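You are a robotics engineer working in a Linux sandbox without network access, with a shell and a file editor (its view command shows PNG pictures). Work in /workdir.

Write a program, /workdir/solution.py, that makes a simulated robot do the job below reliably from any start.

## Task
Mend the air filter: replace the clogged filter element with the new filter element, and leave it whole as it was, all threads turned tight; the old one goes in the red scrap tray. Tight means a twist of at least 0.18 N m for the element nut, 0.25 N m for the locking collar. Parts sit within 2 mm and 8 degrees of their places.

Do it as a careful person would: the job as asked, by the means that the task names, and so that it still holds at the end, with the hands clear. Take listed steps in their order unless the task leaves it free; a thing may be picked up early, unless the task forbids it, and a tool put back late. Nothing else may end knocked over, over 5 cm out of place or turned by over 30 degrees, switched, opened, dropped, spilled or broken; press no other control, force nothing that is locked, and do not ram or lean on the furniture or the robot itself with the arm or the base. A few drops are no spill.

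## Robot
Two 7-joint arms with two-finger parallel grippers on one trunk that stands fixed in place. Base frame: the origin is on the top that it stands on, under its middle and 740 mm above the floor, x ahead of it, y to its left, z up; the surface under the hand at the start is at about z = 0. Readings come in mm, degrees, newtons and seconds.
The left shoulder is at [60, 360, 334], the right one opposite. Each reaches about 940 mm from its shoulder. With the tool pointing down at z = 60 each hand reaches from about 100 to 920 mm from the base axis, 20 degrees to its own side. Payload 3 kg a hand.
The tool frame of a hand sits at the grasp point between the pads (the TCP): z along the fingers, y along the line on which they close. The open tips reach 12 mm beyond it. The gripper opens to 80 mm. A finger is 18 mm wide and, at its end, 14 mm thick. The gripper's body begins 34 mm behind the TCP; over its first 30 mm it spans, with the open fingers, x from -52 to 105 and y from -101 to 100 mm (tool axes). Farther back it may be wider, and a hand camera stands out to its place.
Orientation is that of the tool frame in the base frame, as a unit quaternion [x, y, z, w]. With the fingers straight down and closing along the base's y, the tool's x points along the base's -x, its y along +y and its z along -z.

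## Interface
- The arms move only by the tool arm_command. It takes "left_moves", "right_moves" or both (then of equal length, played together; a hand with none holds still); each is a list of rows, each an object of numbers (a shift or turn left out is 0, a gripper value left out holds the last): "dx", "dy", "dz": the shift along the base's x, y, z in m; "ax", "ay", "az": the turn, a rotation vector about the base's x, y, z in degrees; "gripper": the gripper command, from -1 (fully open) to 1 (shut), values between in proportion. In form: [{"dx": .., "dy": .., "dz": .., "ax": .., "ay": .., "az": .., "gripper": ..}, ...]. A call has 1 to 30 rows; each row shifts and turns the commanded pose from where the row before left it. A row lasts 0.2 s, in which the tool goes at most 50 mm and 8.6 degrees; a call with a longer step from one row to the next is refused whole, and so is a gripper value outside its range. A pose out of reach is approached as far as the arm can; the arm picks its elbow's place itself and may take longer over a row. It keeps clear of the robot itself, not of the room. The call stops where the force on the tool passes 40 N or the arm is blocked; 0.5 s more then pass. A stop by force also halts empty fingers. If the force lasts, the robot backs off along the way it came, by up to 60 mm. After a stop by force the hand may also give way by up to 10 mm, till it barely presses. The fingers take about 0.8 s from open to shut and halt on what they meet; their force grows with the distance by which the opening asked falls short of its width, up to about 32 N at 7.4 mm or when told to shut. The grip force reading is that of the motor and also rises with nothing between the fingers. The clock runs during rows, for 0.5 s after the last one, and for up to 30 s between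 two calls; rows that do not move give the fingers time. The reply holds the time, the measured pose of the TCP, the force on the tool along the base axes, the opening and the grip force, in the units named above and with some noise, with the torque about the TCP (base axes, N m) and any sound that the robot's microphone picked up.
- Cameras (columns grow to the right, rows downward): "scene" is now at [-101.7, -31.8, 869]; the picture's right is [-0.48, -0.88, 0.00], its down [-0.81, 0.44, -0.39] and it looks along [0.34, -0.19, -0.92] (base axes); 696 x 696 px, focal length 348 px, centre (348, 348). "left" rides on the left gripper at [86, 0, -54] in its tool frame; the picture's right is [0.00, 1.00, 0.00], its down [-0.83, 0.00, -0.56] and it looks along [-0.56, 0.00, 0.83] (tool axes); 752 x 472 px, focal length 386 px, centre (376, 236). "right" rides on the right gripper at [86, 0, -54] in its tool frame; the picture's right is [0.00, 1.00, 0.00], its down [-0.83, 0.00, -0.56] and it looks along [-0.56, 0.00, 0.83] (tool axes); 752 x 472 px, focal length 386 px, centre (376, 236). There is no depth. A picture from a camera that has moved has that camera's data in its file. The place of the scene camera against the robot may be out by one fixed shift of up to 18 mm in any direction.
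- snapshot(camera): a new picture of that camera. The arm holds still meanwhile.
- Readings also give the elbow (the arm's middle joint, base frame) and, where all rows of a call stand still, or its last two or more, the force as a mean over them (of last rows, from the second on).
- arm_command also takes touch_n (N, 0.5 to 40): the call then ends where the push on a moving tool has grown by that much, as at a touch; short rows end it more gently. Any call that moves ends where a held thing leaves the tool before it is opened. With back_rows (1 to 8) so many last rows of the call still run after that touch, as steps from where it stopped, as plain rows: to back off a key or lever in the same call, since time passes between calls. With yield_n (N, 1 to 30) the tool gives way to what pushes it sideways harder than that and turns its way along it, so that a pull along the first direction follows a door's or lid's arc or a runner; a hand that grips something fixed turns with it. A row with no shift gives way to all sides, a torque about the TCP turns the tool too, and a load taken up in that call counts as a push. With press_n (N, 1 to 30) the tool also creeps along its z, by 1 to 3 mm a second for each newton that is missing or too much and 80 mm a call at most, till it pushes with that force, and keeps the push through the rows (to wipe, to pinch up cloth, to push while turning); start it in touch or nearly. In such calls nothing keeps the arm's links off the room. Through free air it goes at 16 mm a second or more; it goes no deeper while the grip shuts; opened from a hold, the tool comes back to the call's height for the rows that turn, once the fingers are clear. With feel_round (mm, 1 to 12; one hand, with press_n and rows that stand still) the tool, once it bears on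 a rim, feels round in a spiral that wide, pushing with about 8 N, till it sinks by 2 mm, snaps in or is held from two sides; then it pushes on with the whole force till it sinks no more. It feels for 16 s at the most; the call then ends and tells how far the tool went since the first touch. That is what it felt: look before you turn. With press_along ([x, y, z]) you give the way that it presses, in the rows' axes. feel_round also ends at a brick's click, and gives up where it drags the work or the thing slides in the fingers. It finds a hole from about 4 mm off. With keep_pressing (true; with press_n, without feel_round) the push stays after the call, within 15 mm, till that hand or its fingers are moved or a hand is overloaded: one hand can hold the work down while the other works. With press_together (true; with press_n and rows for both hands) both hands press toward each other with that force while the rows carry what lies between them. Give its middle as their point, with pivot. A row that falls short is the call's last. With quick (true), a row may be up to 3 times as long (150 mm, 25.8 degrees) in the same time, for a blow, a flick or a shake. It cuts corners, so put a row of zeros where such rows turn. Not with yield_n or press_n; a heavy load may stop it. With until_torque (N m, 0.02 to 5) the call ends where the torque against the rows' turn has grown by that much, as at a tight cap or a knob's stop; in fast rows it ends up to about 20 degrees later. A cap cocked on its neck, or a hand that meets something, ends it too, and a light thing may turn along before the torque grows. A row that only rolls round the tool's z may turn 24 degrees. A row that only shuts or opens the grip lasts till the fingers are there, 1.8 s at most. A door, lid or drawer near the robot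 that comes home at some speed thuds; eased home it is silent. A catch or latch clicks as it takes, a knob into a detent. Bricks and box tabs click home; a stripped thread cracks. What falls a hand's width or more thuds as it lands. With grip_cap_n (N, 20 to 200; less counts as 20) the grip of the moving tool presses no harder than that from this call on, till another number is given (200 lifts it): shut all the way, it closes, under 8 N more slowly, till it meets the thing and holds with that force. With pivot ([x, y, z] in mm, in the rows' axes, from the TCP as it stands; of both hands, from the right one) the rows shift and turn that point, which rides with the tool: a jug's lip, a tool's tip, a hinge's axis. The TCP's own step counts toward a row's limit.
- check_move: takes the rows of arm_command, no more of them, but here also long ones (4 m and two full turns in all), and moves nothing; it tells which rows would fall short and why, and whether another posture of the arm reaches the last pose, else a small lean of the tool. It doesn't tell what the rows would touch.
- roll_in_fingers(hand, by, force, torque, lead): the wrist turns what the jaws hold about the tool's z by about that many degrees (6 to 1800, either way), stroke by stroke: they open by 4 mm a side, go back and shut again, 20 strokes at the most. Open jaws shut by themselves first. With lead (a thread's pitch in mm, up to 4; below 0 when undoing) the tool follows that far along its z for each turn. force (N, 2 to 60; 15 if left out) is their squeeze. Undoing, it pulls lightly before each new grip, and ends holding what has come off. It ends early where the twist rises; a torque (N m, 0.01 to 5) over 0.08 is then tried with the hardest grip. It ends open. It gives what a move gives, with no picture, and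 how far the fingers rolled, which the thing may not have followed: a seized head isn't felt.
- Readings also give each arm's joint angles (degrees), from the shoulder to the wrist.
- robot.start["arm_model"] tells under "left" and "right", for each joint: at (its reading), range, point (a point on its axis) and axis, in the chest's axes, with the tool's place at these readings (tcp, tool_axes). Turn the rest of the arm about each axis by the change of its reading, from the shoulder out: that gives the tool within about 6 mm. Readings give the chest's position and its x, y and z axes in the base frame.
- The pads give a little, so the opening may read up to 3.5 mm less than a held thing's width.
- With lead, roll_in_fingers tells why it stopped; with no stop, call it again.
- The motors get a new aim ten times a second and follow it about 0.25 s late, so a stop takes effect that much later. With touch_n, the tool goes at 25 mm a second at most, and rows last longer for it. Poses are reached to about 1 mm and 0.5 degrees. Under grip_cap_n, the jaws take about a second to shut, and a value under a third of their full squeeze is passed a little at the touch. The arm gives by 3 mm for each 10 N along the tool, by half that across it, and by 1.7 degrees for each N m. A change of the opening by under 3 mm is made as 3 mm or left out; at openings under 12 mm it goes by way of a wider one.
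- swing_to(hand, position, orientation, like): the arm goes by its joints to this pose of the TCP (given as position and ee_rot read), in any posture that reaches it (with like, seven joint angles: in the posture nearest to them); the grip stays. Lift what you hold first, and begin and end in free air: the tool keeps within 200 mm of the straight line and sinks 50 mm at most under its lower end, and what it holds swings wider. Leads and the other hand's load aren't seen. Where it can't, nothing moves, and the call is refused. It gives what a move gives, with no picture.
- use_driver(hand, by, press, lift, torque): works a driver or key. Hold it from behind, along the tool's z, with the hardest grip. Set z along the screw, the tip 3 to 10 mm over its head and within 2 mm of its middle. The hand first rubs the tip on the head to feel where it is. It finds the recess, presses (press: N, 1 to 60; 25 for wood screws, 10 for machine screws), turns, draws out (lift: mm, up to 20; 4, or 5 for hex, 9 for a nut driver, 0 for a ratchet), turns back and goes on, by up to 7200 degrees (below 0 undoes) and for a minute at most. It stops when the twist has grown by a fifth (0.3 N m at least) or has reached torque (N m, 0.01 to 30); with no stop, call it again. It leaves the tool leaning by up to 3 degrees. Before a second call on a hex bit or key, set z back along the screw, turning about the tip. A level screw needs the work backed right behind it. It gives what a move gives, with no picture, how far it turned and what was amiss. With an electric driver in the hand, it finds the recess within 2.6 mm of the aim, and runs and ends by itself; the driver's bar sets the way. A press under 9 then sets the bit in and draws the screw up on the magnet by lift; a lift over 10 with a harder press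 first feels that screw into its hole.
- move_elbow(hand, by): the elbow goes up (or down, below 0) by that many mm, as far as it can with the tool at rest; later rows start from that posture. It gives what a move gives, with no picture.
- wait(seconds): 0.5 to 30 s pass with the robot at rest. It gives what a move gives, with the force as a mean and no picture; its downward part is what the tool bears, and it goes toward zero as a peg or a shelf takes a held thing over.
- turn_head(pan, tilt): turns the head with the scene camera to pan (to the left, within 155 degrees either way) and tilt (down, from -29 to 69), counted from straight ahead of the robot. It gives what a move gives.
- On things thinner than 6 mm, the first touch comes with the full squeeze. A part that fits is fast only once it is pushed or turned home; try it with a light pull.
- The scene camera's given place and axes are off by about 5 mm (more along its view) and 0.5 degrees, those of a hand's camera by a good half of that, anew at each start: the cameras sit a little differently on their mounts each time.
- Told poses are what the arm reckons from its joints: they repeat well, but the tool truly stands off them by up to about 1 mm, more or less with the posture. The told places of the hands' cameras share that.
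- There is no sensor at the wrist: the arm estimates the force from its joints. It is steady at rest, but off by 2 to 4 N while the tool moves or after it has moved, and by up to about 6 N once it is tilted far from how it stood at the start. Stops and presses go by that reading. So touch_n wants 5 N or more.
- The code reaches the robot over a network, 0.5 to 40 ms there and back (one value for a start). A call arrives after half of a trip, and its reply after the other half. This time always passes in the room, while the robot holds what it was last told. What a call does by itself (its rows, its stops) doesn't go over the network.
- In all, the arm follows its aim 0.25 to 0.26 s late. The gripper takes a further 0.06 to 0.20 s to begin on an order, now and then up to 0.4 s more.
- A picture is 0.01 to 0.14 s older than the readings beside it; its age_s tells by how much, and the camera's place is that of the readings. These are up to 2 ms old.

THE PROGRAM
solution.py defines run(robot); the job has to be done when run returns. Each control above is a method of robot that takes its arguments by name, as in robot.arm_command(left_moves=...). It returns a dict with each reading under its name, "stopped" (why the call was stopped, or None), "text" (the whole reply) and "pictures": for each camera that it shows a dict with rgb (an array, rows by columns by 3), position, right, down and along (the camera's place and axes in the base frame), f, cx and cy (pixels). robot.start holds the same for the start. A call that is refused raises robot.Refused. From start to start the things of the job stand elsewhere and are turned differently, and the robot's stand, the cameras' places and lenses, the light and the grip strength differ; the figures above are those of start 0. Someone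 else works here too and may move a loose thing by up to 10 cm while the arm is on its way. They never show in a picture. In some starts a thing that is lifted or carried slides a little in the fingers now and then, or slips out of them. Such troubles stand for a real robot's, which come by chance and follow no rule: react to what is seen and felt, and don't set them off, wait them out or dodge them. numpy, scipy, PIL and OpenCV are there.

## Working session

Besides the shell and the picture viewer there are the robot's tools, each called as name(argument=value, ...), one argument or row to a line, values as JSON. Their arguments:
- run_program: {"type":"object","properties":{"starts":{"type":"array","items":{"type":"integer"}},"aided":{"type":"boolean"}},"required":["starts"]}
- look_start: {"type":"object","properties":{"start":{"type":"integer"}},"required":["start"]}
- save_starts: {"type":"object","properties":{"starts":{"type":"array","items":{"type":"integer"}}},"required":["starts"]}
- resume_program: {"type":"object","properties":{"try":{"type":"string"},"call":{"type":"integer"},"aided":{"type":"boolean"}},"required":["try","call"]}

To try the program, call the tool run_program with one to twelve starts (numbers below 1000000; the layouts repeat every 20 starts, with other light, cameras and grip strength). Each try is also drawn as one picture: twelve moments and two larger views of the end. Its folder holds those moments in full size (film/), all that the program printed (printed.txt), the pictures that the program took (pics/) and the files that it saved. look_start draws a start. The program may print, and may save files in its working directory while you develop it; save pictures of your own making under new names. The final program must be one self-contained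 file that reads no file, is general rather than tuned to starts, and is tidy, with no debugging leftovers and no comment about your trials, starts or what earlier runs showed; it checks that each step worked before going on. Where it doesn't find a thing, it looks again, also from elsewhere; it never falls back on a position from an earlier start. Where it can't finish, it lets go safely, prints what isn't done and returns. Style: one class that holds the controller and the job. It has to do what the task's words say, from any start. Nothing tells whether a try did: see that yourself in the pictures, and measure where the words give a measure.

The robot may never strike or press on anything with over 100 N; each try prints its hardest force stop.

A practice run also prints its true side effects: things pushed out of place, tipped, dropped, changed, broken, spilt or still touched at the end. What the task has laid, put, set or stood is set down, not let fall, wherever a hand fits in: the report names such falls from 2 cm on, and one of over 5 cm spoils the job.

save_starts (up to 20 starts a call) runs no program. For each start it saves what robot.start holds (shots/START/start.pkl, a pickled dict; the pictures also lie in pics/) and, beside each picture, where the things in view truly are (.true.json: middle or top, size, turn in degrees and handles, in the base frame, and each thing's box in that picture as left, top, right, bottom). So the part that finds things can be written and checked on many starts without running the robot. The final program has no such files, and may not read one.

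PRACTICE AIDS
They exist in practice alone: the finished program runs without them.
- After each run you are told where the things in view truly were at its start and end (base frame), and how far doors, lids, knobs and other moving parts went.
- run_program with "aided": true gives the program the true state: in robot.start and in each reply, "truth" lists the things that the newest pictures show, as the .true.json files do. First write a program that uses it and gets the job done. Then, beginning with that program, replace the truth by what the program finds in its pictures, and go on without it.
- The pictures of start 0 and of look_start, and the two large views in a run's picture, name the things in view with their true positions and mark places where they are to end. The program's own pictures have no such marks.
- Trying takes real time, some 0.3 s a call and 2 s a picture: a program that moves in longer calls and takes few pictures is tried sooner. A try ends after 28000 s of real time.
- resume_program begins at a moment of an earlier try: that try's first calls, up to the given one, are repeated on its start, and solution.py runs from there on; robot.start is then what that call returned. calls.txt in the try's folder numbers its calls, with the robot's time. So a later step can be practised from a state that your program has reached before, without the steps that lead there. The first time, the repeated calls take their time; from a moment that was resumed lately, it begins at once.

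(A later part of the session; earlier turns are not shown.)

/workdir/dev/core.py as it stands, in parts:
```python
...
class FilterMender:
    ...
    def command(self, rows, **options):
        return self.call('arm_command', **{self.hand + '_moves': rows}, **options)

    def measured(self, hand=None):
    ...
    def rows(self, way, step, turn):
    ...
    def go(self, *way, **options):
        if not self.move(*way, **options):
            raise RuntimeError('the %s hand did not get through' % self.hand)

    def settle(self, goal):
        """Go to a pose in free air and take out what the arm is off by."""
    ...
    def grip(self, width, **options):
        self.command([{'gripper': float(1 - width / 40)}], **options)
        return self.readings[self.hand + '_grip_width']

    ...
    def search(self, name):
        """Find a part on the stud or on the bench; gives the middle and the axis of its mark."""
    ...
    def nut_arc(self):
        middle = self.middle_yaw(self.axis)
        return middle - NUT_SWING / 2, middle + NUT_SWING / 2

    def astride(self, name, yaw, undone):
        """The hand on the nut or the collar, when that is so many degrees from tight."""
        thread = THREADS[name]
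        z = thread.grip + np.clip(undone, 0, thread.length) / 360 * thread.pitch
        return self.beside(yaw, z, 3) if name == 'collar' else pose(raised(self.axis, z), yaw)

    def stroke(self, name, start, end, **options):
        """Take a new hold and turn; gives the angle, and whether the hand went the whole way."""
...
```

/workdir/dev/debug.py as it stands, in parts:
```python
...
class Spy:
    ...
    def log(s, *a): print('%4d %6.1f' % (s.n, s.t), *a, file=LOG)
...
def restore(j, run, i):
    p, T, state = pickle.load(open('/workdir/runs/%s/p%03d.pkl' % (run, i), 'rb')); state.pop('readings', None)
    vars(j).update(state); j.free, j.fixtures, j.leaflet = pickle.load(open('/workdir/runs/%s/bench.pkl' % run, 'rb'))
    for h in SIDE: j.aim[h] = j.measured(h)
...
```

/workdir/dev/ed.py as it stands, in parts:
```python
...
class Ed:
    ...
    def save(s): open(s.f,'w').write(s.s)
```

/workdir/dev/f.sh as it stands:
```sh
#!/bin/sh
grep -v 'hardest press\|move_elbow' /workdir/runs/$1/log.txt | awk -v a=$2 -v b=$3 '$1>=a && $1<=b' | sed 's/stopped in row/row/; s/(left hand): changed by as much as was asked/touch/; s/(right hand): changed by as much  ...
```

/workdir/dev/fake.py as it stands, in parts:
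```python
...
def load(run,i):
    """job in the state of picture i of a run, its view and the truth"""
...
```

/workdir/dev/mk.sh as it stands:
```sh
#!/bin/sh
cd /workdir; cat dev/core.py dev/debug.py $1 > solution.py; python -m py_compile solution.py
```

View /tmp/v.png

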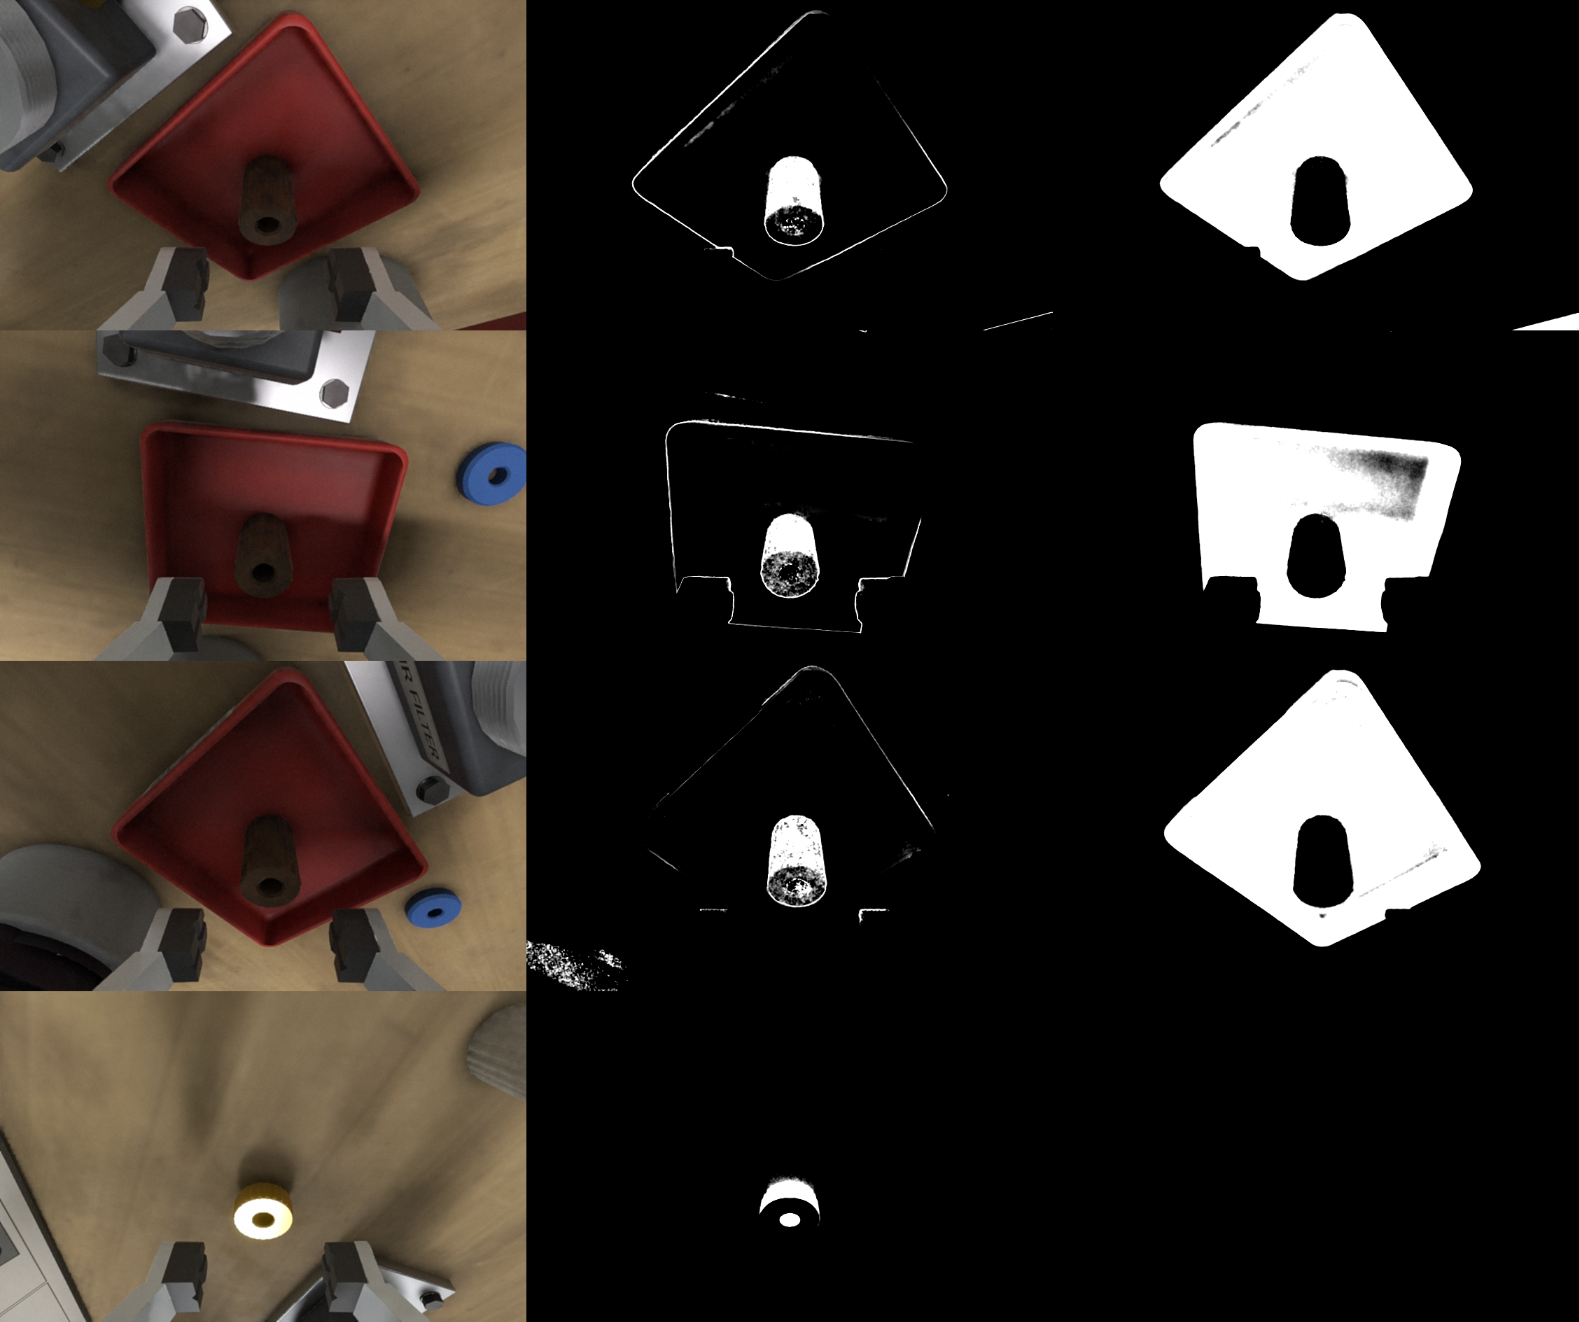

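```bash
cd /workdir && python - <<'EOF'
import pickle
for i in (31,32,33):
    p,T,s=pickle.load(open('runs/042_start104/p%03d.pkl'%i,'rb')); R=s['readings']
    print(s['aim']['left'],R['left_position'],R['left_joint angles'],R['left_elbow'],R['stopped'])
EOF
sed -n '495,506p' runs/042_start104/calls.txt | cut -c1-400
```

```text
[334.87025253 208.17338554 165.         -28.9143898    0.
   0.        ] [334.3, 208.2, 164.9] [34.1, -22.4, -6.5, 171.0, -4.2, 31.5, 2.6] [28.0, 392.9, 656.8] None
[334.87025253 208.17338554 137.         -28.9143898    0.
   0.        ] [334.9, 208.0, 136.9] [34.2, -15.7, -6.5, 171.4, -4.0, 24.5, 2.8] [59.9, 370.9, 660.1] None
[289.78728015 200.11609115 310.           0.           0.
   0.        ] [289.5, 200.0, 309.4] [30.2, -51.0, 4.7, 164.9, 3.8, 66.0, 32.0] [-111.2, 451.0, 597.1] None
495 696.8 s check_move
496 698.6 s arm_command
497 698.6 s snapshot
498 698.7 s check_move
499 699.5 s arm_command
500 699.5 s snapshot
501 700.3 s arm_command
502 701.8 s wait
503 702.8 s arm_command
504 705.5 s arm_command
505 705.6 s check_move
506 706.3 s arm_command
```

```bash
cd /workdir && for r in 104 118 101; do echo == $r; grep -v 'hardest press\|move_elbow' runs/042_start$r/log.txt | grep "0.5}\|stroke collar.*False" | tail -8 | sed 's/stopped in row/row/; s/(left hand): the torque grew by the amount asked//; s/elbow \[.*//; s/  */ /g' | cut -c1-170; done; for r in 104 118 101; do echo == $r; grep "stroke collar" runs/042_start$r/log.txt | head -2 | cut -c1-150; done
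```

```text
== 104
 700 942.0 {'until_torque': 0.5} p [280.3 63.8 60.6] F [5.5, -0.4, 0.0] Tz -0.82 w 57.7 row 4 
 700 942.0 stroke collar 11.0 False undone -11 F [5.5, -0.4, 0.0] yaw -38.0 z 58.0 
 705 947.2 {'until_torque': 0.5} p [279.8 63.4 60.9] F [5.2, 1.2, 1.9] Tz -0.94 w 58.1 row 3 
 705 947.2 stroke collar 2.0 False undone -13 F [5.2, 1.2, 1.9] yaw -40.0 z 58.0 
 710 952.4 {'until_torque': 0.5} p [279.8 63.5 60.8] F [6.9, 0.1, 0.0] Tz -1.15 w 58.1 row 2 
 710 952.4 stroke collar 1.0 False undone -14 F [6.9, 0.1, 0.0] yaw -41.0 z 58.0 
== 118
 578 805.7 {'until_torque': 0.5} p [282.3 -38.5 62.8] F [5.9, 6.4, 1.4] Tz 0.36 w 58.1 row 10 
 578 805.7 stroke collar 75.0 False undone 253 F [5.9, 6.4, 1.4] yaw -149.0 z 59.0 
 599 844.5 {'until_torque': 0.5} p [280.3 -37.5 60.9] F [6.1, 2.8, 1.9] Tz -0.56 w 57.8 row 12 
 599 844.5 stroke collar 39.0 False undone -11 F [6.1, 2.8, 1.9] yaw -54.0 z 58.0 
 609 854.8 {'until_torque': 0.5} p [278.7 -37.3 61.5] F [7.2, 2.4, 4.0] Tz -0.75 w 58.1 row 3 
 609 854.8 stroke collar 4.0 False undone -15 F [7.2, 2.4, 4.0] yaw -57.0 z 58.0 
 614 860.8 {'until_torque': 0.5} p [278.9 -37.9 60.5] F [6.5, 1.6, 2.3] Tz -0.79 w 57.8 row 2 
 614 860.8 stroke collar 0.0 False undone -15 F [6.5, 1.6, 2.3] yaw -60.0 z 58.0 
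== 101
 734 996.4 {'until_torque': 0.5} p [230.7 12.6 60.9] F [-0.4, 1.0, 1.9] Tz -0.09 w 57.6 row 6 
 734 996.4 stroke collar 20.0 False undone -23 F [-0.4, 1.0, 1.9] yaw -95.0 z 58.0 
 741 1003.4 {'until_torque': 0.5} p [230.1 13.2 61.7] F [0.1, 1.5, 1.0] Tz -0.55 w 57.6 row 3 
 741 1003.4 stroke collar 5.0 False undone -28 F [0.1, 1.5, 1.0] yaw -101.0 z 58.0 
 750 1011.7 {'until_torque': 0.5} p [230.2 10.7 61.5] F [-1.6, 0.0, 0.8] Tz 0.01 w 57.6 row 3 
 750 1011.7 stroke collar 5.0 False undone -33 F [-1.6, 0.0, 0.8] yaw -101.0 z 58.0 
== 104
  63   51.5    stroke collar 60.0 True undone 120 F [5.2, 0.8, -0.2] yaw 31.0 z 59.0 elbow [270. 297. 576.]
  98   98.0    stroke collar 60.0 True undone 420 F [3.5, -0.2, 2.0] yaw -27.0 z 60.0 elbow [272. 305. 576.]
== 118
 126  137.4    stroke collar 75.0 True undone 752 F [8.6, 2.6, 8.2] yaw -58.0 z 61.0 elbow [265. 254. 565.]
 140  158.3    stroke collar 75.0 True undone 903 F [11.2, -1.6, 1.0] yaw 93.0 z 62.0 elbow [268. 260. 565.]
== 101
  49   37.6    stroke collar 35.0 True undone 35 F [-3.6, 1.9, 1.3] yaw -55.0 z 58.0 elbow [233. 229. 578.]
  56   46.3    stroke collar 35.0 True undone 70 F [1.9, 1.7, 0.4] yaw -19.0 z 59.0 elbow [235. 230. 577.]
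```

```bash
cd /workdir && python - <<'EOF'
import re,glob
for name in ('nut','collar'):
    out=[]
    for f in sorted(glob.glob('runs/0[34]*/log.txt')):
        L=[l for l in open(f) if 'stroke %s'%name in l]
        L=[l for l in L if 'False' in l]
        if len(L)>=3:
            m=[re.search(r'stroke \w+ (\S+) False undone (\S+) .*yaw (\S+) z (\S+)',l) for l in L[-3:]]
            try: out.append((f[5:17],int(m[-1][2]),[int(float(x[1])) for x in m],[int(float(x[3])) for x in m],m[-1][4]))
            except Exception: pass
    print(name,sorted(o[1] for o in out))
    print([ (o[0],o[2],o[3]) for o in out if abs(o[3][2]-o[3][1])>4 or o[2][2]>10])
EOF
```

```text
nut [-44, -39, -30, -30, -28, -26, -23, -22, -22, -19, -19, -17, -17, -16, -14, -13, -12, -12, -12, -12, -11, -9, -4, -4, -3, -1, -1, 0, 0, 2, 2, 2, 3, 3, 4, 5, 6, 6, 8, 9, 10, 12, 12]
[('030_start46/', [17, 18, 20], [-78, -79, -81]), ('034_start45/', [114, 4, 11], [88, 89, 83]), ('034_start48/', [175, 15, 20], [10, 6, 1]), ('034_start51/', [82, 13, 14], [83, 80, 80]), ('035_start62/', [75, 16, 16], [113, 99, 99]), ('035_start63/', [47, 2, 11], [78, 80, 78]), ('035_start75/', [121, 14, 18], [80, 79, 77]), ('035_start79/', [68, 19, 22], [-79, -80, -83]), ('042_start100', [84, 10, 16], [110, 111, 106]), ('042_start107', [229, 12, 11], [81, 81, 81])]
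collar [-127, -45, -42, -40, -39, -33, -33, -32, -28, -28, -27, -26, -26, -24, -24, -22, -21, -21, -21, -21, -20, -20, -20, -18, -18, -18, -17, -17, -17, -16, -16, -16, -15, -15, -15, -15, -14, -14, -14, -14, -13, -9, -8]
[('034_start48/', [9, 1, 8], [-94, -96, -104]), ('034_start56/', [42, 7, 14], [-93, -100, -110]), ('035_start78/', [48, 13, 7], [-56, -68, -73]), ('035_start79/', [9, 3, 4], [-88, -91, -97]), ('039_start81/', [43, 14, 30], [-51, -66, -75]), ('042_start116', [30, 12, 7], [-61, -73, -79])]
```

```bash
cd /workdir && python - <<'EOF'
import re,glob,pickle
out=[]
for d in sorted(glob.glob('runs/03[459]_*')+glob.glob('runs/042_*')):
    L=open(d+'/log.txt').read().split('\n')
    if 'mended' not in open(d+'/printed.txt').read(): continue
    ps=sorted(glob.glob(d+'/p*.pkl'))
    y0=None
    for f in ps[::-1][:1]:
        p,T,s=pickle.load(open(f,'rb'))
        if 'collar' in T: y0=T['collar']['yaw']; z0=T['collar']['centre'][2]
    fin=[l for l in L if 'stroke collar' in l][-3:]
    m=[re.search(r'stroke \w+ (\S+) \w+ undone (\S+) .*yaw (\S+) z (\S+)',l) for l in fin]
    if y0 is not None: out.append(((float(m[-1][3])-y0+180)%360-180,d[5:],y0,z0,[int((float(x[3])-y0+180)%360-180) for x in m],m[-1][2]))
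for o in sorted(out): print(o)
EOF
```

```text
(-37.0, '034_start48', -67.0, 63.0, [-27, -29, -37], '-39')
(-29.0, '035_start75', -79.0, 63.0, [-29, -29, -29], '-127')
(-29.0, '039_start81', -46.0, 63.0, [-5, -20, -29], '-45')
(-28.0, '034_start49', -93.0, 63.0, [-14, -28, -28], '-24')
(-28.0, '034_start56', -82.0, 63.0, [-11, -18, -28], '-28')
(-27.0, '035_start61', -48.0, 63.0, [-15, -26, -27], '-42')
(-27.0, '035_start78', -46.0, 63.0, [-10, -22, -27], '-28')
(-27.0, '039_start83', 143.0, 63.0, [-25, -26, -27], '-33')
(-26.0, '039_start88', -70.0, 63.0, [-23, -24, -26], '-21')
(-25.0, '034_start23', -71.0, 63.0, [-25, -25, -25], '-27')
(-23.0, '034_start45', -79.0, 63.0, [-23, -22, -23], '-40')
(-23.0, '035_start66', -42.0, 63.0, [-19, -19, -23], '-22')
(-23.0, '035_start79', -74.0, 63.0, [-14, -17, -23], '-18')
(-23.0, '039_start93', -31.0, 63.0, [-26, -25, -23], '-32')
(-23.0, '042_start101', -78.0, 63.0, [-17, -23, -23], '-33')
(-21.0, '042_start100', -45.0, 63.0, [-21, -20, -21], '-24')
(-21.0, '042_start103', -60.0, 63.0, [-14, -18, -21], '-20')
(-20.0, '034_start50', -46.0, 63.0, [-20, -19, -20], '-18')
(-20.0, '035_start62', -79.0, 63.0, [-11, -18, -20], '-15')
(-20.0, '035_start64', -83.0, 63.0, [-12, -19, -20], '-21')
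(-20.0, '039_start60', -44.0, 63.0, [-17, -18, -20], '-17')
(-20.0, '042_start108', -69.0, 63.0, [-15, -18, -20], '-26')
(-19.0, '034_start53', -83.0, 63.0, [-8, -16, -19], '-20')
(-19.0, '034_start54', -84.0, 63.0, [-17, -19, -19], '-26')
(-19.0, '035_start63', -65.0, 63.0, [-15, -20, -19], '-8')
(-19.0, '039_start96', -95.0, 63.0, [-15, -17, -19], '-17')
(-19.0, '042_start102', -68.0, 63.0, [-16, -18, -19], '-17')
(-19.0, '042_start106', -79.0, 63.0, [-13, -17, -19], '-21')
(-19.0, '042_start109', -76.0, 63.0, [-15, -18, -19], '-18')
(-18.0, '034_start32', -69.0, 63.0, [-14, -15, -18], '-14')
(-18.0, '034_start51', -87.0, 63.0, [-7, -16, -18], '-13')
(-18.0, '035_start72', -63.0, 63.0, [-13, -14, -18], '-21')
(-18.0, '035_start77', -67.0, 63.0, [-16, -17, -18], '-14')
(-18.0, '039_start87', -63.0, 63.0, [-6, -17, -18], '-14')
(-18.0, '042_start107', -80.0, 63.0, [-11, -18, -18], '-15')
(-18.0, '042_start118', -42.0, 63.0, [-12, -15, -18], '-15')
(-17.0, '042_start104', -24.0, 63.0, [-14, -16, -17], '-14')
(-17.0, '042_start105', -83.0, 63.0, [-15, -17, -17], '-20')
(-17.0, '042_start116', -62.0, 63.0, [1, -11, -17], '-16')
(-15.0, '039_start89', -33.0, 63.0, [-4, -14, -15], '-16')
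(-8.0, '034_start47', -62.0, 63.0, [0, -5, -8], '-9')
```

```bash
cd /workdir && grep -v 'hardest press\|move_elbow' runs/042_start116/log.txt | grep "collar\|0.5}" | tail -12 | cut -c1-200; ls runs/042_start116/p*.pkl | tail -1; grep -n "0.28}" runs/042_start116/log.txt | cut -c1-160; grep -h "crack\|strip" runs/*/log.txt runs/*/printed.txt | head
```

```text
 623  808.7    collar_arc left (np.int64(40), np.int64(95))
 686  895.6    stroke collar 55.0 True undone 528 F [-2.3, -0.2, 5.0] yaw 106.0 z 61.0 elbow [287. 270. 551.]
 693  904.5    stroke collar 55.0 True undone 473 F [-4.7, -2.0, 6.3] yaw 51.0 z 60.0 elbow [289. 272. 549.]
 707  923.3    stroke collar 55.0 True undone 363 F [-2.8, 2.3, 4.2] yaw -60.0 z 60.0 elbow [291. 278. 550.]
 748  985.9        {'until_torque': 0.5} p [280.8  62.6  61.7] F [1.9, -2.7, 2.6] Tz -0.26 w 57.8 stopped in row 10 (left hand): the torque grew by the amount asked
 748  985.9    stroke collar 30.0 False undone 2 F [1.9, -2.7, 2.6] yaw -61.0 z 58.0 elbow [284. 309. 566.]
 754  993.4        {'until_torque': 0.5} p [280.2  62.6  60.6] F [-2.1, 0.4, 3.6] Tz -0.5 w 58.1 stopped in row 4 (left hand): the torque grew by the amount asked
 754  993.4    stroke collar 12.0 False undone -10 F [-2.1, 0.4, 3.6] yaw -73.0 z 58.0 elbow [281. 316. 571.]
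 761 1000.2        {'until_torque': 0.5} p [279.8  62.8  61.5] F [-1.2, 1.6, 2.0] Tz -0.31 w 57.5 stopped in row 3 (left hand): the torque grew by the amount asked
 761 1000.2    stroke collar 7.0 False undone -16 F [-1.2, 1.6, 2.0] yaw -79.0 z 58.0 elbow [278. 318. 573.]
 764 1007.1    done {'collar': ([280.0, 60.0, 58.0], -79.0, 0)}
 764 1007.1 END cpu 6 {'new element': ([279.0, 60.0, 88.0], 79.0, 0), 'bowl': ([281.0, 60.0, 111.0], -89.0, 0), 'guard': ([280.0, 60.0, 100.0], -86.0, 0), 'nut': ([280.0, 60.0, 129.0], 90.0, 0), 'coll
runs/042_start116/p034.pkl
94: 540  687.4        {'until_torque': 0.28} p [279.5  59.4 139.2] F [-0.1, -0.6, 2.1] Tz -0.02 w 24.1 stopped in row 17 (left hand): the torque grew by the amo
96: 545  700.5        {'until_torque': 0.28} p [280.1  59.9 138.1] F [-0.5, -0.3, -0.5] Tz 0.0 w 25.0 stopped in row 18 (left hand): the torque grew by the amou
100: 568  759.1        {'until_torque': 0.28} p [280.5  59.6 137. ] F [0.9, -2.0, 0.9] Tz -0.27 w 24.1 stopped in row 21 (left hand): the torque grew by the amo
102: 573  765.3        {'until_torque': 0.28} p [279.8  60.1 136.5] F [0.5, -0.8, 2.3] Tz -0.19 w 24.2 stopped in row 3 (left hand): the torque grew by the amou
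104: 578  769.9        {'until_torque': 0.28} p [279.9  60.1 136.5] F [-0.4, -0.6, 1.8] Tz -0.26 w 24.2 stopped in row 3 (left hand): the torque grew by the amo
```

```bash
cd /workdir && sed -n '736,750p' runs/042_start116/calls.txt | tr '\n' ';'; cat > /tmp/x.py <<'EOF'
def experiment(j):
    s=j.robot; restore(j,'042_start116',34); j.held=None; j.hand='left'
    j.undone['collar']=30
    def show(tag):
        R=j.readings; c=np.array(R['left_position'])-j.axis; F=np.array(R['left_ft_force'])
        print(tag,'hand %.1f'%j.measured()[3],'collar',s.T['collar']['yaw'],'Tz',R['left_torque'][2],'about axis %.2f'%(R['left_torque'][2]+np.cross(c/1000,F)[2]),'F',F,[l for l in R['text'].split('\n') if 'heard' in l], R['stopped'] or '')
    for k in range(2):
        j.grip(72); j.go(j.astride('collar',95,30)); j.settle(j.astride('collar',95,30))
        j.command([{}]*3); show('open')
        j.grip(0,grip_cap_n=200); j.command([{}]*3); show('shut')
        for yaw in np.arange(91,38,-4):
            g=j.astride('collar',yaw,10); j.command(j.rows([g],10,4)+[{}]*3); j.aim['left']=g; show(yaw)
            if abs(j.readings['left_torque'][2])>1.6: break
    j.grip(80)
EOF
sh dev/mk.sh /tmp/x.py
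```

```text
736 962.8 s arm_command;737 967.4 s arm_command;738 968.7 s arm_command;739 970.8 s arm_command;740 971.5 s arm_command;741 972.2 s arm_command;742 973.6 s arm_command;743 977.4 s arm_command;744 978.3 s arm_command;745 980.4 s arm_command;746 981.1 s arm_command;747 982.7 s arm_command;748 985.9 s arm_command;749 986.8 s arm_command;750 988.2 s arm_command;
```

resume_program(
  try="042_start116",
  call=742,
  aided=true,
)

```text
start 116: the program ran to its end; ended at 1027 s after 44 calls; force stops 0; side effects: none; picture: runs/043_start116/film.png
truly, at the start (base frame, mm): new filter element middle [378.0, 17.0, 18.0], turned 26.0 degrees; clear filter bowl middle [280.0, 60.0, 111.0], turned -90.0 degrees; slotted guard middle [280.0, 60.0, 100.0], turned -90.0 degrees; element nut middle [280.0, 60.0, 129.0], turned -90.0 degrees; locking collar middle [280.0, 60.0, 58.0], turned -90.0 degrees; scrap top [295.0, -144.0, 4.0], turned 45.0 degrees; filter leaflet middle [574.0, 113.0, 133.0], turned -101.0 degrees; ribbed grip middle [398.0, 445.0, 54.0], turned -90.0 degrees
truly, at the end (base frame, mm): clear filter bowl middle [281.0, 60.0, 110.0], turned -89.0 degrees; slotted guard middle [280.0, 60.0, 100.0], turned -86.0 degrees; element nut middle [280.0, 60.0, 129.0], turned 90.0 degrees; locking collar middle [280.0, 60.0, 58.0], turned -84.0 degrees; clogged filter element middle [295.0, -145.0, 22.0], turned -101.0 degrees; scrap top [295.0, -144.0, 4.0], turned 45.0 degrees; red scrap tray middle [295.0, -144.0, 11.0], turned 45.0 degrees; filter leaflet middle [574.0, 113.0, 133.0], turned -101.0 degrees; exhaust ring middle [246.0, 441.0, 20.0], turned -90.0 degrees; fleece disc middle [322.0, 445.0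, 30.0], turned -90.0 degrees; ribbed grip middle [398.0, 445.0, 54.0], turned -90.0 degrees
open hand 95.0 collar 24.0 Tz -0.15 about axis -0.14 F [-1.7  0.4  2.4] [] 
shut hand 95.0 collar 24.0 Tz -0.18 about axis -0.18 F [-0.7 -0.7  3.1] [] 
91 hand 91.1 collar 20.0 Tz -0.01 about axis -0.00 F [-2.2  2.8  1.3] [] 
87 hand 87.1 collar 16.0 Tz -0.16 about axis -0.16 F [-0.8  0.7  2.3] [] 
83 hand 82.9 collar 12.0 Tz -0.22 about axis -0.22 F [-1.2 -2.1  3.9] [] 
79 hand 78.9 collar 8.0 Tz -0.16 about axis -0.15 F [-1.9 -0.5  2.5] [] 
75 hand 74.8 collar 4.0 Tz -0.24 about axis -0.24 F [-1.3  2.2  2.7] [] 
71 hand 70.9 collar 0.0 Tz -0.21 about axis -0.20 F [-1.7  1.   4.7] [] 
67 hand 67.4 collar -4.0 Tz -0.1 about axis -0.09 F [-2.5  1.9  4.1] [] 
63 hand 62.9 collar -8.0 Tz -0.08 about axis -0.07 F [-2.9  0.8  3.9] [] 
59 hand 59.2 collar -12.0 Tz -0.17 about axis -0.17 F [0.3 1.3 2.1] [] 
55 hand 55.0 collar -16.0 Tz -0.08 about axis -0.07 F [-1.3  1.4  2. ] [] 
51 hand 51.2 collar -19.0 Tz 0.02 about axis 0.03 F [-3.   4.1  3.1] [] 
47 hand 47.1 collar -24.0 Tz 0.07 about axis 0.08 F [-2.6  0.5  1.7] [] 
43 hand 42.7 collar -28.0 Tz 0.21 about axis 0.22 F [-3.6 -1.5  2.1] [] 
39 hand 39.1 collar -32.0 Tz -0.23 about axis -0.23 F [ 0.3 -1.6  2.6] [] 
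open hand 95.0 collar -31.0 Tz -0.27 about axis -0.27 F [-0.2  0.7  1.8] [] 
shut hand 94.8 collar -31.0 Tz -0.15 about axis -0.15 F [-0.4 -2.3  1.1] [] 
91 hand 91.2 collar -34.0 Tz -0.33 about axis -0.33 F [-0.2  1.4  2.8] [] 
87 hand 87.2 collar -38.0 Tz -0.23 about axis -0.23 F [-0.1  1.1  4.3] [] 
83 hand 83.1 collar -42.0 Tz -0.19 about axis -0.19 F [-0.1  2.3  3.1] [] 
79 hand 79.2 collar -46.0 Tz -0.03 about axis -0.03 F [-1.1  0.3  2.8] [] 
75 hand 75.3 collar -50.0 Tz -0.22 about axis -0.22 F [0.5 0.7 3. ] [] 
71 hand 71.2 collar -54.0 Tz -0.44 about axis -0.44 F [-0.3 -1.   1.9] [] 
67 hand 67.3 collar -58.0 Tz -0.06 about axis -0.06 F [-1.4 -0.2  3.4] [] 
63 hand 63.1 collar -62.0 Tz -0.09 about axis -0.09 F [-0.5 -0.6  3.4] [] 
59 hand 59.4 collar -66.0 Tz -0.01 about axis -0.01 F [-0.9  0.1  1.5] [] 
55 hand 55.2 collar -70.0 Tz 0.17 about axis 0.18 F [-1.9 -0.3  3.5] [] 
51 hand 51.5 collar -74.0 Tz -0.02 about axis -0.02 F [-0.1  1.1  3.8] [] 
47 hand 48.0 collar -77.0 Tz 0.28 about axis 0.28 F [-1.8 -1.2  5.2] [] 
43 hand 44.0 collar -81.0 Tz 0.38 about axis 0.38 F [-2.5 -2.2  2.6] [] 
39 hand 40.6 collar -84.0 Tz 0.6 about axis 0.60 F [-3.5 -2.5  3.2] []
```

```bash
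cd /workdir && cat > /tmp/x.py <<'EOF'
def experiment(j):
    s=j.robot; restore(j,'042_start116',34); j.held=None; j.hand='left'
    j.undone['collar']=30
    def show():
        R=j.readings
        return '%.0f/%.0f:%.2f%s%s'%(j.measured()[3],s.T['collar']['yaw'],R['left_torque'][2],''.join(l for l in R['text'].split('\n') if 'heard' in l), R['stopped'] or '')
    j.stroke('collar',95,40); j.stroke('collar',95,65)
    for k in range(4):
        j.grip(72); j.go(j.astride('collar',95,30)); j.settle(j.astride('collar',95,30))
        j.command([{}]*3); out=['open',show()]
        j.grip(0,grip_cap_n=200); j.command([{}]*3); out+=['shut',show()]
        for yaw in np.arange(92,58,-3):
            g=j.astride('collar',yaw,10); j.command(j.rows([g],10,4)+[{}]*3); j.aim['left']=g; out.append(show())
        print(*out); j.aim['left']=j.measured()
    j.grip(80)
EOF
sh dev/mk.sh /tmp/x.py
```

```text
(no output)
```

resume_program(
  try="042_start116",
  call=742,
  aided=true,
)

```text
start 116: the program ran to its end; ended at 1089 s after 94 calls; force stops 0; side effects: none; picture: runs/044_start116/film.png
truly, at the start (base frame, mm): new filter element middle [378.0, 17.0, 18.0], turned 26.0 degrees; clear filter bowl middle [280.0, 60.0, 111.0], turned -90.0 degrees; slotted guard middle [280.0, 60.0, 100.0], turned -90.0 degrees; element nut middle [280.0, 60.0, 129.0], turned -90.0 degrees; locking collar middle [280.0, 60.0, 58.0], turned -90.0 degrees; scrap top [295.0, -144.0, 4.0], turned 45.0 degrees; filter leaflet middle [574.0, 113.0, 133.0], turned -101.0 degrees; ribbed grip middle [398.0, 445.0, 54.0], turned -90.0 degrees
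truly, at the end (base frame, mm): swirl ring middle [280.0, 60.0, 65.0], turned -90.0 degrees; new filter element middle [279.0, 60.0, 88.0], turned 79.0 degrees; clear filter bowl middle [281.0, 60.0, 110.0], turned -89.0 degrees; slotted guard middle [280.0, 60.0, 100.0], turned -86.0 degrees; element nut middle [280.0, 60.0, 129.0], turned 90.0 degrees; locking collar middle [280.0, 60.0, 58.0], turned -96.0 degrees; clogged filter element middle [295.0, -145.0, 22.0], turned -101.0 degrees; scrap top [295.0, -144.0, 4.0], turned 45.0 degrees; red scrap tray middle [295.0, -144.0, 11.0], turned 45.0 degrees; filter leaflet middle [574.0, 113.0, 133.0], turned -101.0 degrees; exhaust ring middle [246.0, 441.0, 20.0], turned -90.0 degrees; fleece disc middle [322.0, 445.0, 30.0], turned -90.0 degrees; ribbed grip middle [398.0, 445.0, 54.0], turned -90.0 degrees
open 95/-60:-0.38 shut 95/-60:-0.43 92/-62:-0.35 89/-65:0.10 86/-68:-0.01 83/-71:-0.31 81/-74:-0.04 78/-77:-0.02 75/-79:0.47 72/-82:0.28 69/-84:0.23 66/-87:0.48 63/-87:0.00 60/-87:0.63
open 95/-87:-0.34 shut 95/-87:-0.35 94/-87:0.19 90/-87:0.59 88/-88:0.92 84/-89:0.43 81/-89:0.54 79/-89:0.45 76/-89:0.89 73/-91:0.52 70/-93:0.61 67/-93:0.47 64/-93:0.83 61/-93:0.94
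open 95/-93:-0.42 shut 95/-93:-0.38 94/-94:0.84 91/-94:0.44 87/-94:0.55 84/-94:0.60 81/-94:0.41 78/-94:0.02 75/-94:0.47 73/-94:1.16 70/-94:0.82 66/-94:0.36 63/-94:0.63 61/-95:0.27
open 95/-95:-0.21 shut 95/-95:-0.36 94/-95:1.12 90/-95:0.19 87/-95:0.60 84/-95:0.48 82/-95:0.53 78/-95:0.36 75/-95:0.14 73/-95:0.66 70/-96:1.11 67/-96:0.56 64/-96:0.94 60/-96:0.21
```

```bash
cd /workdir && grep -n "stroke nut" runs/042_start116/log.txt | tail -8 | cut -c1-140; python - <<'EOF'
import re,glob,pickle
out=[]
for d in sorted(glob.glob('runs/03[459]_*')+glob.glob('runs/042_*')):
    L=open(d+'/log.txt').read().split('\n')
    if 'mended' not in open(d+'/printed.txt').read(): continue
    fin=[l for l in L if 'stroke nut' in l][-3:]
    m=[re.search(r'stroke \w+ (\S+) \w+ undone (\S+) .*yaw (\S+) z (\S+)',l) for l in fin]
    y=[float(x[3]) for x in m]
    print(d[5:],[int(float(x[1])) for x in m],[int((v-y[0]+180)%360-180) for v in y],m[-1][2],end=' | ')
EOF
cat > /tmp/x.py <<'EOF'
def experiment(j):
    s=j.robot; restore(j,'042_start116',30); j.held=None; j.hand='left'
    j.undone['nut']=100
    def show():
        R=j.readings
        return '%.0f/%.0f:%.2f%s%s'%(j.measured()[3],s.T['nut']['yaw'],R['left_torque'][2],''.join(l for l in R['text'].split('\n') if 'heard' in l), R['stopped'] or '')
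    low,high=j.nut_arc(); print(low,high,j.measured())
    for k in range(3):
        j.grip(38); j.go(j.astride('nut',high,30)); j.settle(j.astride('nut',high,30))
        j.command([{}]*3); out=['open',show()]
        j.grip(0,grip_cap_n=200); j.command([{}]*3); out+=['shut',show()]
        for yaw in high-np.arange(5,125 if k==0 else 50,5):
            g=j.astride('nut',yaw,10); j.command(j.rows([g],10,5)+[{}]*3); j.aim['left']=g; out.append(show())
        print(*out); j.aim['left']=j.measured()
    j.grip(50)
EOF
sh dev/mk.sh /tmp/x.py
```

```text
93: 531  670.1    stroke nut 240.0 True undone 800 F [-3.8, -2.0, 2.3] yaw 164.0 z 132.0 elbow [ 86. 326. 658.]
95: 540  687.4    stroke nut 128.0 False undone 672 F [-0.1, -0.6, 2.1] yaw 37.0 z 132.0 elbow [ 82. 320. 657.]
97: 545  700.5    stroke nut 135.0 False undone 537 F [-0.5, -0.3, -0.5] yaw -98.0 z 131.0 elbow [ 82. 319. 657.]
98: 552  716.0    stroke nut 240.0 True undone 297 F [-6.8, -1.2, 0.8] yaw 22.0 z 130.0 elbow [ 86. 322. 657.]
99: 562  744.1    stroke nut 240.0 True undone 58 F [-2.1, -0.6, 1.7] yaw 142.0 z 129.0 elbow [ 86. 320. 657.]
101: 568  759.1    stroke nut 74.0 False undone -17 F [0.9, -2.0, 0.9] yaw 91.0 z 129.0 elbow [ 76. 313. 657.]
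103: 573  765.3    stroke nut 3.0 False undone -19 F [0.5, -0.8, 2.3] yaw 91.0 z 129.0 elbow [ 71. 309. 656.]
105: 578  769.9    stroke nut 3.0 False undone -22 F [-0.4, -0.6, 1.8] yaw 90.0 z 129.0 elbow [ 71. 309. 656.]
034_start23 [69, 7, 5] [0, -8, -8] -0 | 034_start32 [65, 2, 1] [0, -5, -7] 12 | 034_start45 [114, 4, 11] [0, 1, -5] -1 | 034_start47 [77, 4, 4] [0, -1, -1] -16 | 034_start48 [175, 15, 20] [0, -4, -9] -19 | 034_start49 [149, 5, 7] [0, 0, -1] -9 | 034_start50 [59, 7, 6] [0, 0, 1] -12 | 034_start51 [82, 13, 14] [0, -3, -3] -30 | 034_start53 [105, 0, 0] [0, -1, -1] 0 | 034_start54 [112, 4, 4] [0, 0, 0] 2 | 034_start56 [39, 5, 7] [0, -3, -6] -4 | 035_start61 [172, 7, 3] [0, -7, -10] -11 | 035_start62 [75, 16, 16] [0, -14, -14] -26 | 035_start63 [47, 2, 11] [0, 2, 0] -23 | 035_start64 [81, 9, 8] [0, 0, 1] -19 | 035_start66 [53, 26, 1] [0, -8, -9] -13 | 035_start72 [68, 1, 1] [0, -3, -6] 10 | 035_start75 [121, 14, 18] [0, -1, -3] -44 | 035_start77 [58, 25, 0] [0, -4, -5] -3 | 035_start78 [144, 1, 1] [0, -1, -2] -22 | 035_start79 [68, 19, 22] [0, -1, -4] -28 | 039_start60 [73, 3, 5] [0, -3, -4] -1 | 039_start81 [4, 4, 4] [0, -1, -1] -12 | 039_start83 [70, 1, 1] [0, -3, -5] 9 | 039_start87 [76, 4, 4] [0, 0, 0] -4 | 039_start88 [73, 2, 3] [0, -2, -3] 2 | 039_start89 [3, 5, 1] [0, -6, -8] 5 | 039_start93 [21, 7, 1] [0, -7, -11] 6 | 039_start96 [74, 9, 8] [0, -7, -6] -12 | 042_start100 [84, 10, 16] [0, 1, -4] -30 | 042_start101 [67, 4, 2] [0, -7, -8] 6 | 042_start102 [4, 3, 2] [0, -2, -3] 3 | 042_start103 [66, 3, 2] [0, -4, -7] 8 | 042_start104 [70, 3, 4] [0, -6, -6] 2 | 042_start105 [109, 1, 1] [0, -1, -2] -14 | 042_start106 [8, 1, 2] [0, -3, -4] 4 | 042_start107 [229, 12, 11] [0, 0, 0] -12 | 042_start108 [96, 0, 1] [0, 0, 0] -17 | 042_start109 [37, 2, 7] [0, -1, -4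] -17 | 042_start116 [74, 3, 3] [0, 0, -1] -22 | 042_start118 [67, 0, 1] [0, -3, -5] 12 | 
```

resume_program(
  try="042_start116",
  call=562,
  aided=true,
)

```text
start 116: the program ran to its end; ended at 830 s after 66 calls; force stops 0; side effects: none; picture: runs/045_start116/film.png
truly, at the start (base frame, mm): new filter element middle [378.0, 17.0, 18.0], turned 26.0 degrees; clear filter bowl middle [280.0, 60.0, 111.0], turned -90.0 degrees; slotted guard middle [280.0, 60.0, 100.0], turned -90.0 degrees; element nut middle [280.0, 60.0, 129.0], turned -90.0 degrees; locking collar middle [280.0, 60.0, 58.0], turned -90.0 degrees; scrap top [295.0, -144.0, 4.0], turned 45.0 degrees; filter leaflet middle [574.0, 113.0, 133.0], turned -101.0 degrees; ribbed grip middle [398.0, 445.0, 54.0], turned -90.0 degrees
truly, at the end (base frame, mm): clogged filter element middle [295.0, -145.0, 22.0], turned -101.0 degrees; scrap top [295.0, -144.0, 4.0], turned 45.0 degrees; red scrap tray middle [295.0, -144.0, 11.0], turned 45.0 degrees; filter leaflet middle [574.0, 113.0, 133.0], turned -101.0 degrees; exhaust ring middle [246.0, 441.0, 20.0], turned -90.0 degrees; fleece disc middle [322.0, 445.0, 30.0], turned -90.0 degrees
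-218.74226785768468 21.257732142315305 [ 279.4   60.1  136.8 -218.6    0.2   -0.4]
open 21/142:0.03 shut 21/142:-0.06 16/137:0.01 11/131:0.03 6/127:-0.10 1/122:-0.16 -4/117:-0.16 -9/112:-0.29 -14/107:-0.31 -19/102:-0.03 -23/97:0.19 -28/94:0.02 -34/93:0.10 -39/93:-0.06 -44/93:-0.35 -49/93:-0.27 -53/92:0.00 -58/88:0.04 -63/86:0.06 -68/86:0.04 -73/85:0.19 -79/85:-0.02 -84/85:-0.05 -89/85:0.04 -94/85:0.02 -98/84:0.28
open 21/84:-0.33 shut 21/84:-0.39 16/84:-0.25 12/84:0.06 7/84:0.18 2/83:0.02 -3/83:0.04 -8/83:-0.01 -14/83:-0.15 -19/83:-0.23 -23/83:-0.05
open 21/83:-0.23 shut 21/83:-0.31 16/83:-0.17 11/83:-0.06 7/82:0.13 2/82:0.13 -3/81:-0.05 -8/81:0.01 -14/81:-0.13 -19/81:-0.32 -24/81:-0.25
```

```bash
cd /workdir && cat > /tmp/x.py <<'EOF'
def experiment(j):
    s=j.robot; restore(j,'042_start116',30); j.held=None; j.hand='left'
    j.undone['nut']=100
    low,high=j.nut_arc()
    for k,shut in enumerate((0,1,0,1,1,0)):
        j.grip(38); j.go(j.astride('nut',high,30)); j.settle(j.astride('nut',high,30))
        if shut: j.grip(0,grip_cap_n=200)
        T=[];L=[];Y=[]
        for yaw in high-np.arange(8,241,8):
            g=j.astride('nut',yaw,10); j.command(j.rows([g],10,8.2)); j.aim['left']=g
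            T.append(j.readings['left_torque'][2]); L.append(j.measured()[3]-yaw); Y.append(s.T['nut']['yaw'])
        print('shut' if shut else 'open','mean Tz %.3f (late %.3f) sd %.2f lag %.2f sd %.2f'%(np.mean(T),np.mean(T[10:]),np.std(T),np.mean(L[10:]),np.std(L)),'nut',Y[::4],'grip',j.readings['left_grasp_force']); print(np.round(T,2).tolist()); j.aim['left']=j.measured()
    j.grip(50)
EOF
sh dev/mk.sh /tmp/x.py
```

```text
(no output)
```

resume_program(
  try="042_start116",
  call=562,
  aided=true,
)

```text
start 116: the program ran to its end; ended at 931 s after 210 calls; force stops 0; side effects: none; picture: runs/046_start116/film.png
truly, at the start (base frame, mm): new filter element middle [378.0, 17.0, 18.0], turned 26.0 degrees; clear filter bowl middle [280.0, 60.0, 111.0], turned -90.0 degrees; slotted guard middle [280.0, 60.0, 100.0], turned -90.0 degrees; element nut middle [280.0, 60.0, 129.0], turned -90.0 degrees; locking collar middle [280.0, 60.0, 58.0], turned -90.0 degrees; scrap top [295.0, -144.0, 4.0], turned 45.0 degrees; filter leaflet middle [574.0, 113.0, 133.0], turned -101.0 degrees; ribbed grip middle [398.0, 445.0, 54.0], turned -90.0 degrees
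truly, at the end (base frame, mm): swirl ring middle [280.0, 60.0, 65.0], turned -91.0 degrees; new filter element middle [279.0, 60.0, 88.0], turned 76.0 degrees; element seal middle [280.0, 60.0, 110.0], turned -124.0 degrees; baffle disc middle [280.0, 60.0, 118.0], turned -114.0 degrees; clear filter bowl middle [340.0, 201.0, 55.0], turned -96.0 degrees; slotted guard middle [339.0, 201.0, 44.0], turned -96.0 degrees; element nut middle [280.0, 60.0, 129.0], turned 73.0 degrees; locking collar middle [339.0, 201.0, 9.0], turned -82.0 degrees; clogged filter element middle [295.0, -145.0, 22.0], turned -101.0 degrees; scrap top [295.0, -144.0, 4.0], turned 45.0 degrees; red scrap tray middle [295.0, -144.0, 11.0], turned 45.0 degrees; filter leaflet middle [574.0, 113.0, 133.0], turned -101.0 degrees; exhaust ring middle [246.0, 441.0, 20.0], turned -90.0 degrees; fleece disc middle [322.0, 445.0, 30.0], turned -90.0 degrees
open mean Tz -0.078 (late -0.084) sd 0.09 lag 0.30 sd 0.12 nut [142.0, 142.0, 142.0, 142.0, 142.0, 142.0, 142.0, 142.0] grip 0.1
[0.06, -0.16, -0.07, -0.03, 0.08, -0.04, -0.07, -0.18, -0.13, -0.11, -0.07, -0.19, -0.17, -0.08, -0.08, -0.04, -0.21, -0.05, -0.15, 0.08, -0.09, -0.05, -0.12, -0.19, -0.02, -0.02, 0.15, -0.17, -0.12, -0.1]
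shut mean Tz -0.003 (late 0.009) sd 0.18 lag 0.39 sd 0.33 nut [134.0, 102.0, 94.0, 86.0, 85.0, 84.0, 83.0, 82.0] grip 36.0
[-0.16, -0.33, -0.23, -0.11, -0.01, 0.18, -0.04, -0.02, 0.11, 0.34, 0.3, -0.11, -0.08, -0.28, 0.24, 0.13, 0.16, -0.11, -0.05, 0.21, 0.0, -0.06, -0.21, -0.03, 0.15, 0.06, 0.01, -0.35, 0.24, -0.03]
open mean Tz -0.139 (late -0.154) sd 0.09 lag -0.69 sd 0.10 nut [82.0, 82.0, 82.0, 82.0, 82.0, 82.0, 82.0, 82.0] grip 0.1
[-0.08, -0.13, -0.13, -0.03, -0.17, -0.11, 0.0, -0.09, -0.23, -0.13, -0.05, 0.02, -0.12, -0.22, -0.22, -0.35, -0.2, -0.24, -0.2, -0.22, -0.11, -0.06, -0.1, -0.11, -0.05, -0.1, -0.32, -0.18, -0.2, -0.05]
shut mean Tz 0.109 (late 0.113) sd 0.18 lag 0.72 sd 0.29 nut [82.0, 81.0, 80.0, 80.0, 79.0, 78.0, 78.0, 77.0] grip 36.1
[-0.15, 0.51, 0.21, 0.12, 0.11, -0.11, 0.34, 0.08, 0.17, -0.27, 0.17, 0.27, 0.18, -0.17, -0.15, 0.28, 0.21, -0.04, 0.04, 0.3, 0.34, 0.11, -0.07, -0.02, 0.36, 0.26, 0.12, 0.02, -0.08, 0.13]
shut mean Tz 0.069 (late 0.078) sd 0.15 lag 0.47 sd 0.31 nut [77.0, 77.0, 76.0, 75.0, 75.0, 75.0, 74.0, 74.0] grip 36.0
[0.08, -0.01, 0.24, 0.07, -0.09, -0.22, 0.08, 0.25, 0.12, -0.02, 0.09, 0.31, 0.05, 0.07, -0.06, 0.22, 0.18, -0.05, -0.21, -0.1, 0.21, 0.15, 0.07, -0.1, 0.05, 0.27, 0.21, 0.12, -0.23, 0.31]
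open mean Tz -0.133 (late -0.117) sd 0.09 lag -0.20 sd 0.14 nut [73.0, 73.0, 73.0, 73.0, 73.0, 73.0, 73.0, 73.0] grip 0.1
[-0.18, -0.26, -0.15, -0.15, -0.05, -0.2, -0.08, -0.07, -0.23, -0.28, -0.24, 0.02, -0.05, -0.04, -0.2, -0.27, -0.24, -0.16, 0.01, -0.11, -0.15, -0.14, -0.18, -0.01, -0.13, -0.16, -0.21, -0.01, 0.01, -0.09]
```

```bash
cd /workdir && cat > /tmp/x.py <<'EOF'
def experiment(j):
    s=j.robot; restore(j,'042_start116',30); j.held=None; j.hand='left'
    j.undone['nut']=100
    low,high=j.nut_arc(); D=[]
    for k,shut in enumerate((0,1)):
        j.grip(38); j.go(j.astride('nut',high,30)); j.settle(j.astride('nut',high,30))
        if shut: j.grip(0,grip_cap_n=200)
        rows=[]
        for yaw in high-np.arange(10,130,1.5):
            g=j.astride('nut',yaw,10); j.command(j.rows([g],10,8.2)); j.aim['left']=g
            rows.append((yaw,j.readings['left_torque'][2],j.measured()[3]-yaw,s.T['nut']['yaw'],j.readings['left_grip_width']))
        D.append(rows); j.aim['left']=j.measured()
    np.save('curve.npy',np.array(D))
    j.grip(50)
EOF
sh dev/mk.sh /tmp/x.py
```

```text
(no output)
```

resume_program(
  try="042_start116",
  call=562,
  aided=true,
)

```text
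start 116: the program ran to its end; ended at 874 s after 168 calls; force stops 0; side effects: none; picture: runs/047_start116/film.png
truly, at the start (base frame, mm): new filter element middle [378.0, 17.0, 18.0], turned 26.0 degrees; clear filter bowl middle [280.0, 60.0, 111.0], turned -90.0 degrees; slotted guard middle [280.0, 60.0, 100.0], turned -90.0 degrees; element nut middle [280.0, 60.0, 129.0], turned -90.0 degrees; locking collar middle [280.0, 60.0, 58.0], turned -90.0 degrees; scrap top [295.0, -144.0, 4.0], turned 45.0 degrees; filter leaflet middle [574.0, 113.0, 133.0], turned -101.0 degrees; ribbed grip middle [398.0, 445.0, 54.0], turned -90.0 degrees
truly, at the end (base frame, mm): swirl ring middle [280.0, 60.0, 65.0], turned -91.0 degrees; new filter element middle [279.0, 60.0, 88.0], turned 76.0 degrees; element seal middle [280.0, 60.0, 110.0], turned -125.0 degrees; baffle disc middle [280.0, 60.0, 118.0], turned -115.0 degrees; clear filter bowl middle [340.0, 201.0, 55.0], turned -96.0 degrees; slotted guard middle [339.0, 201.0, 44.0], turned -96.0 degrees; element nut middle [280.0, 60.0, 129.0], turned 80.0 degrees; locking collar middle [339.0, 201.0, 9.0], turned -82.0 degrees; clogged filter element middle [295.0, -145.0, 22.0], turned -101.0 degrees; scrap top [295.0, -144.0, 4.0], turned 45.0 degrees; red scrap tray middle [295.0, -144.0, 11.0], turned 45.0 degrees; filter leaflet middle [574.0, 113.0, 133.0], turned -101.0 degrees; exhaust ring middle [246.0, 441.0, 20.0], turned -90.0 degrees; fleece disc middle [322.0, 445.0, 30.0], turned -90.0 degrees
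```

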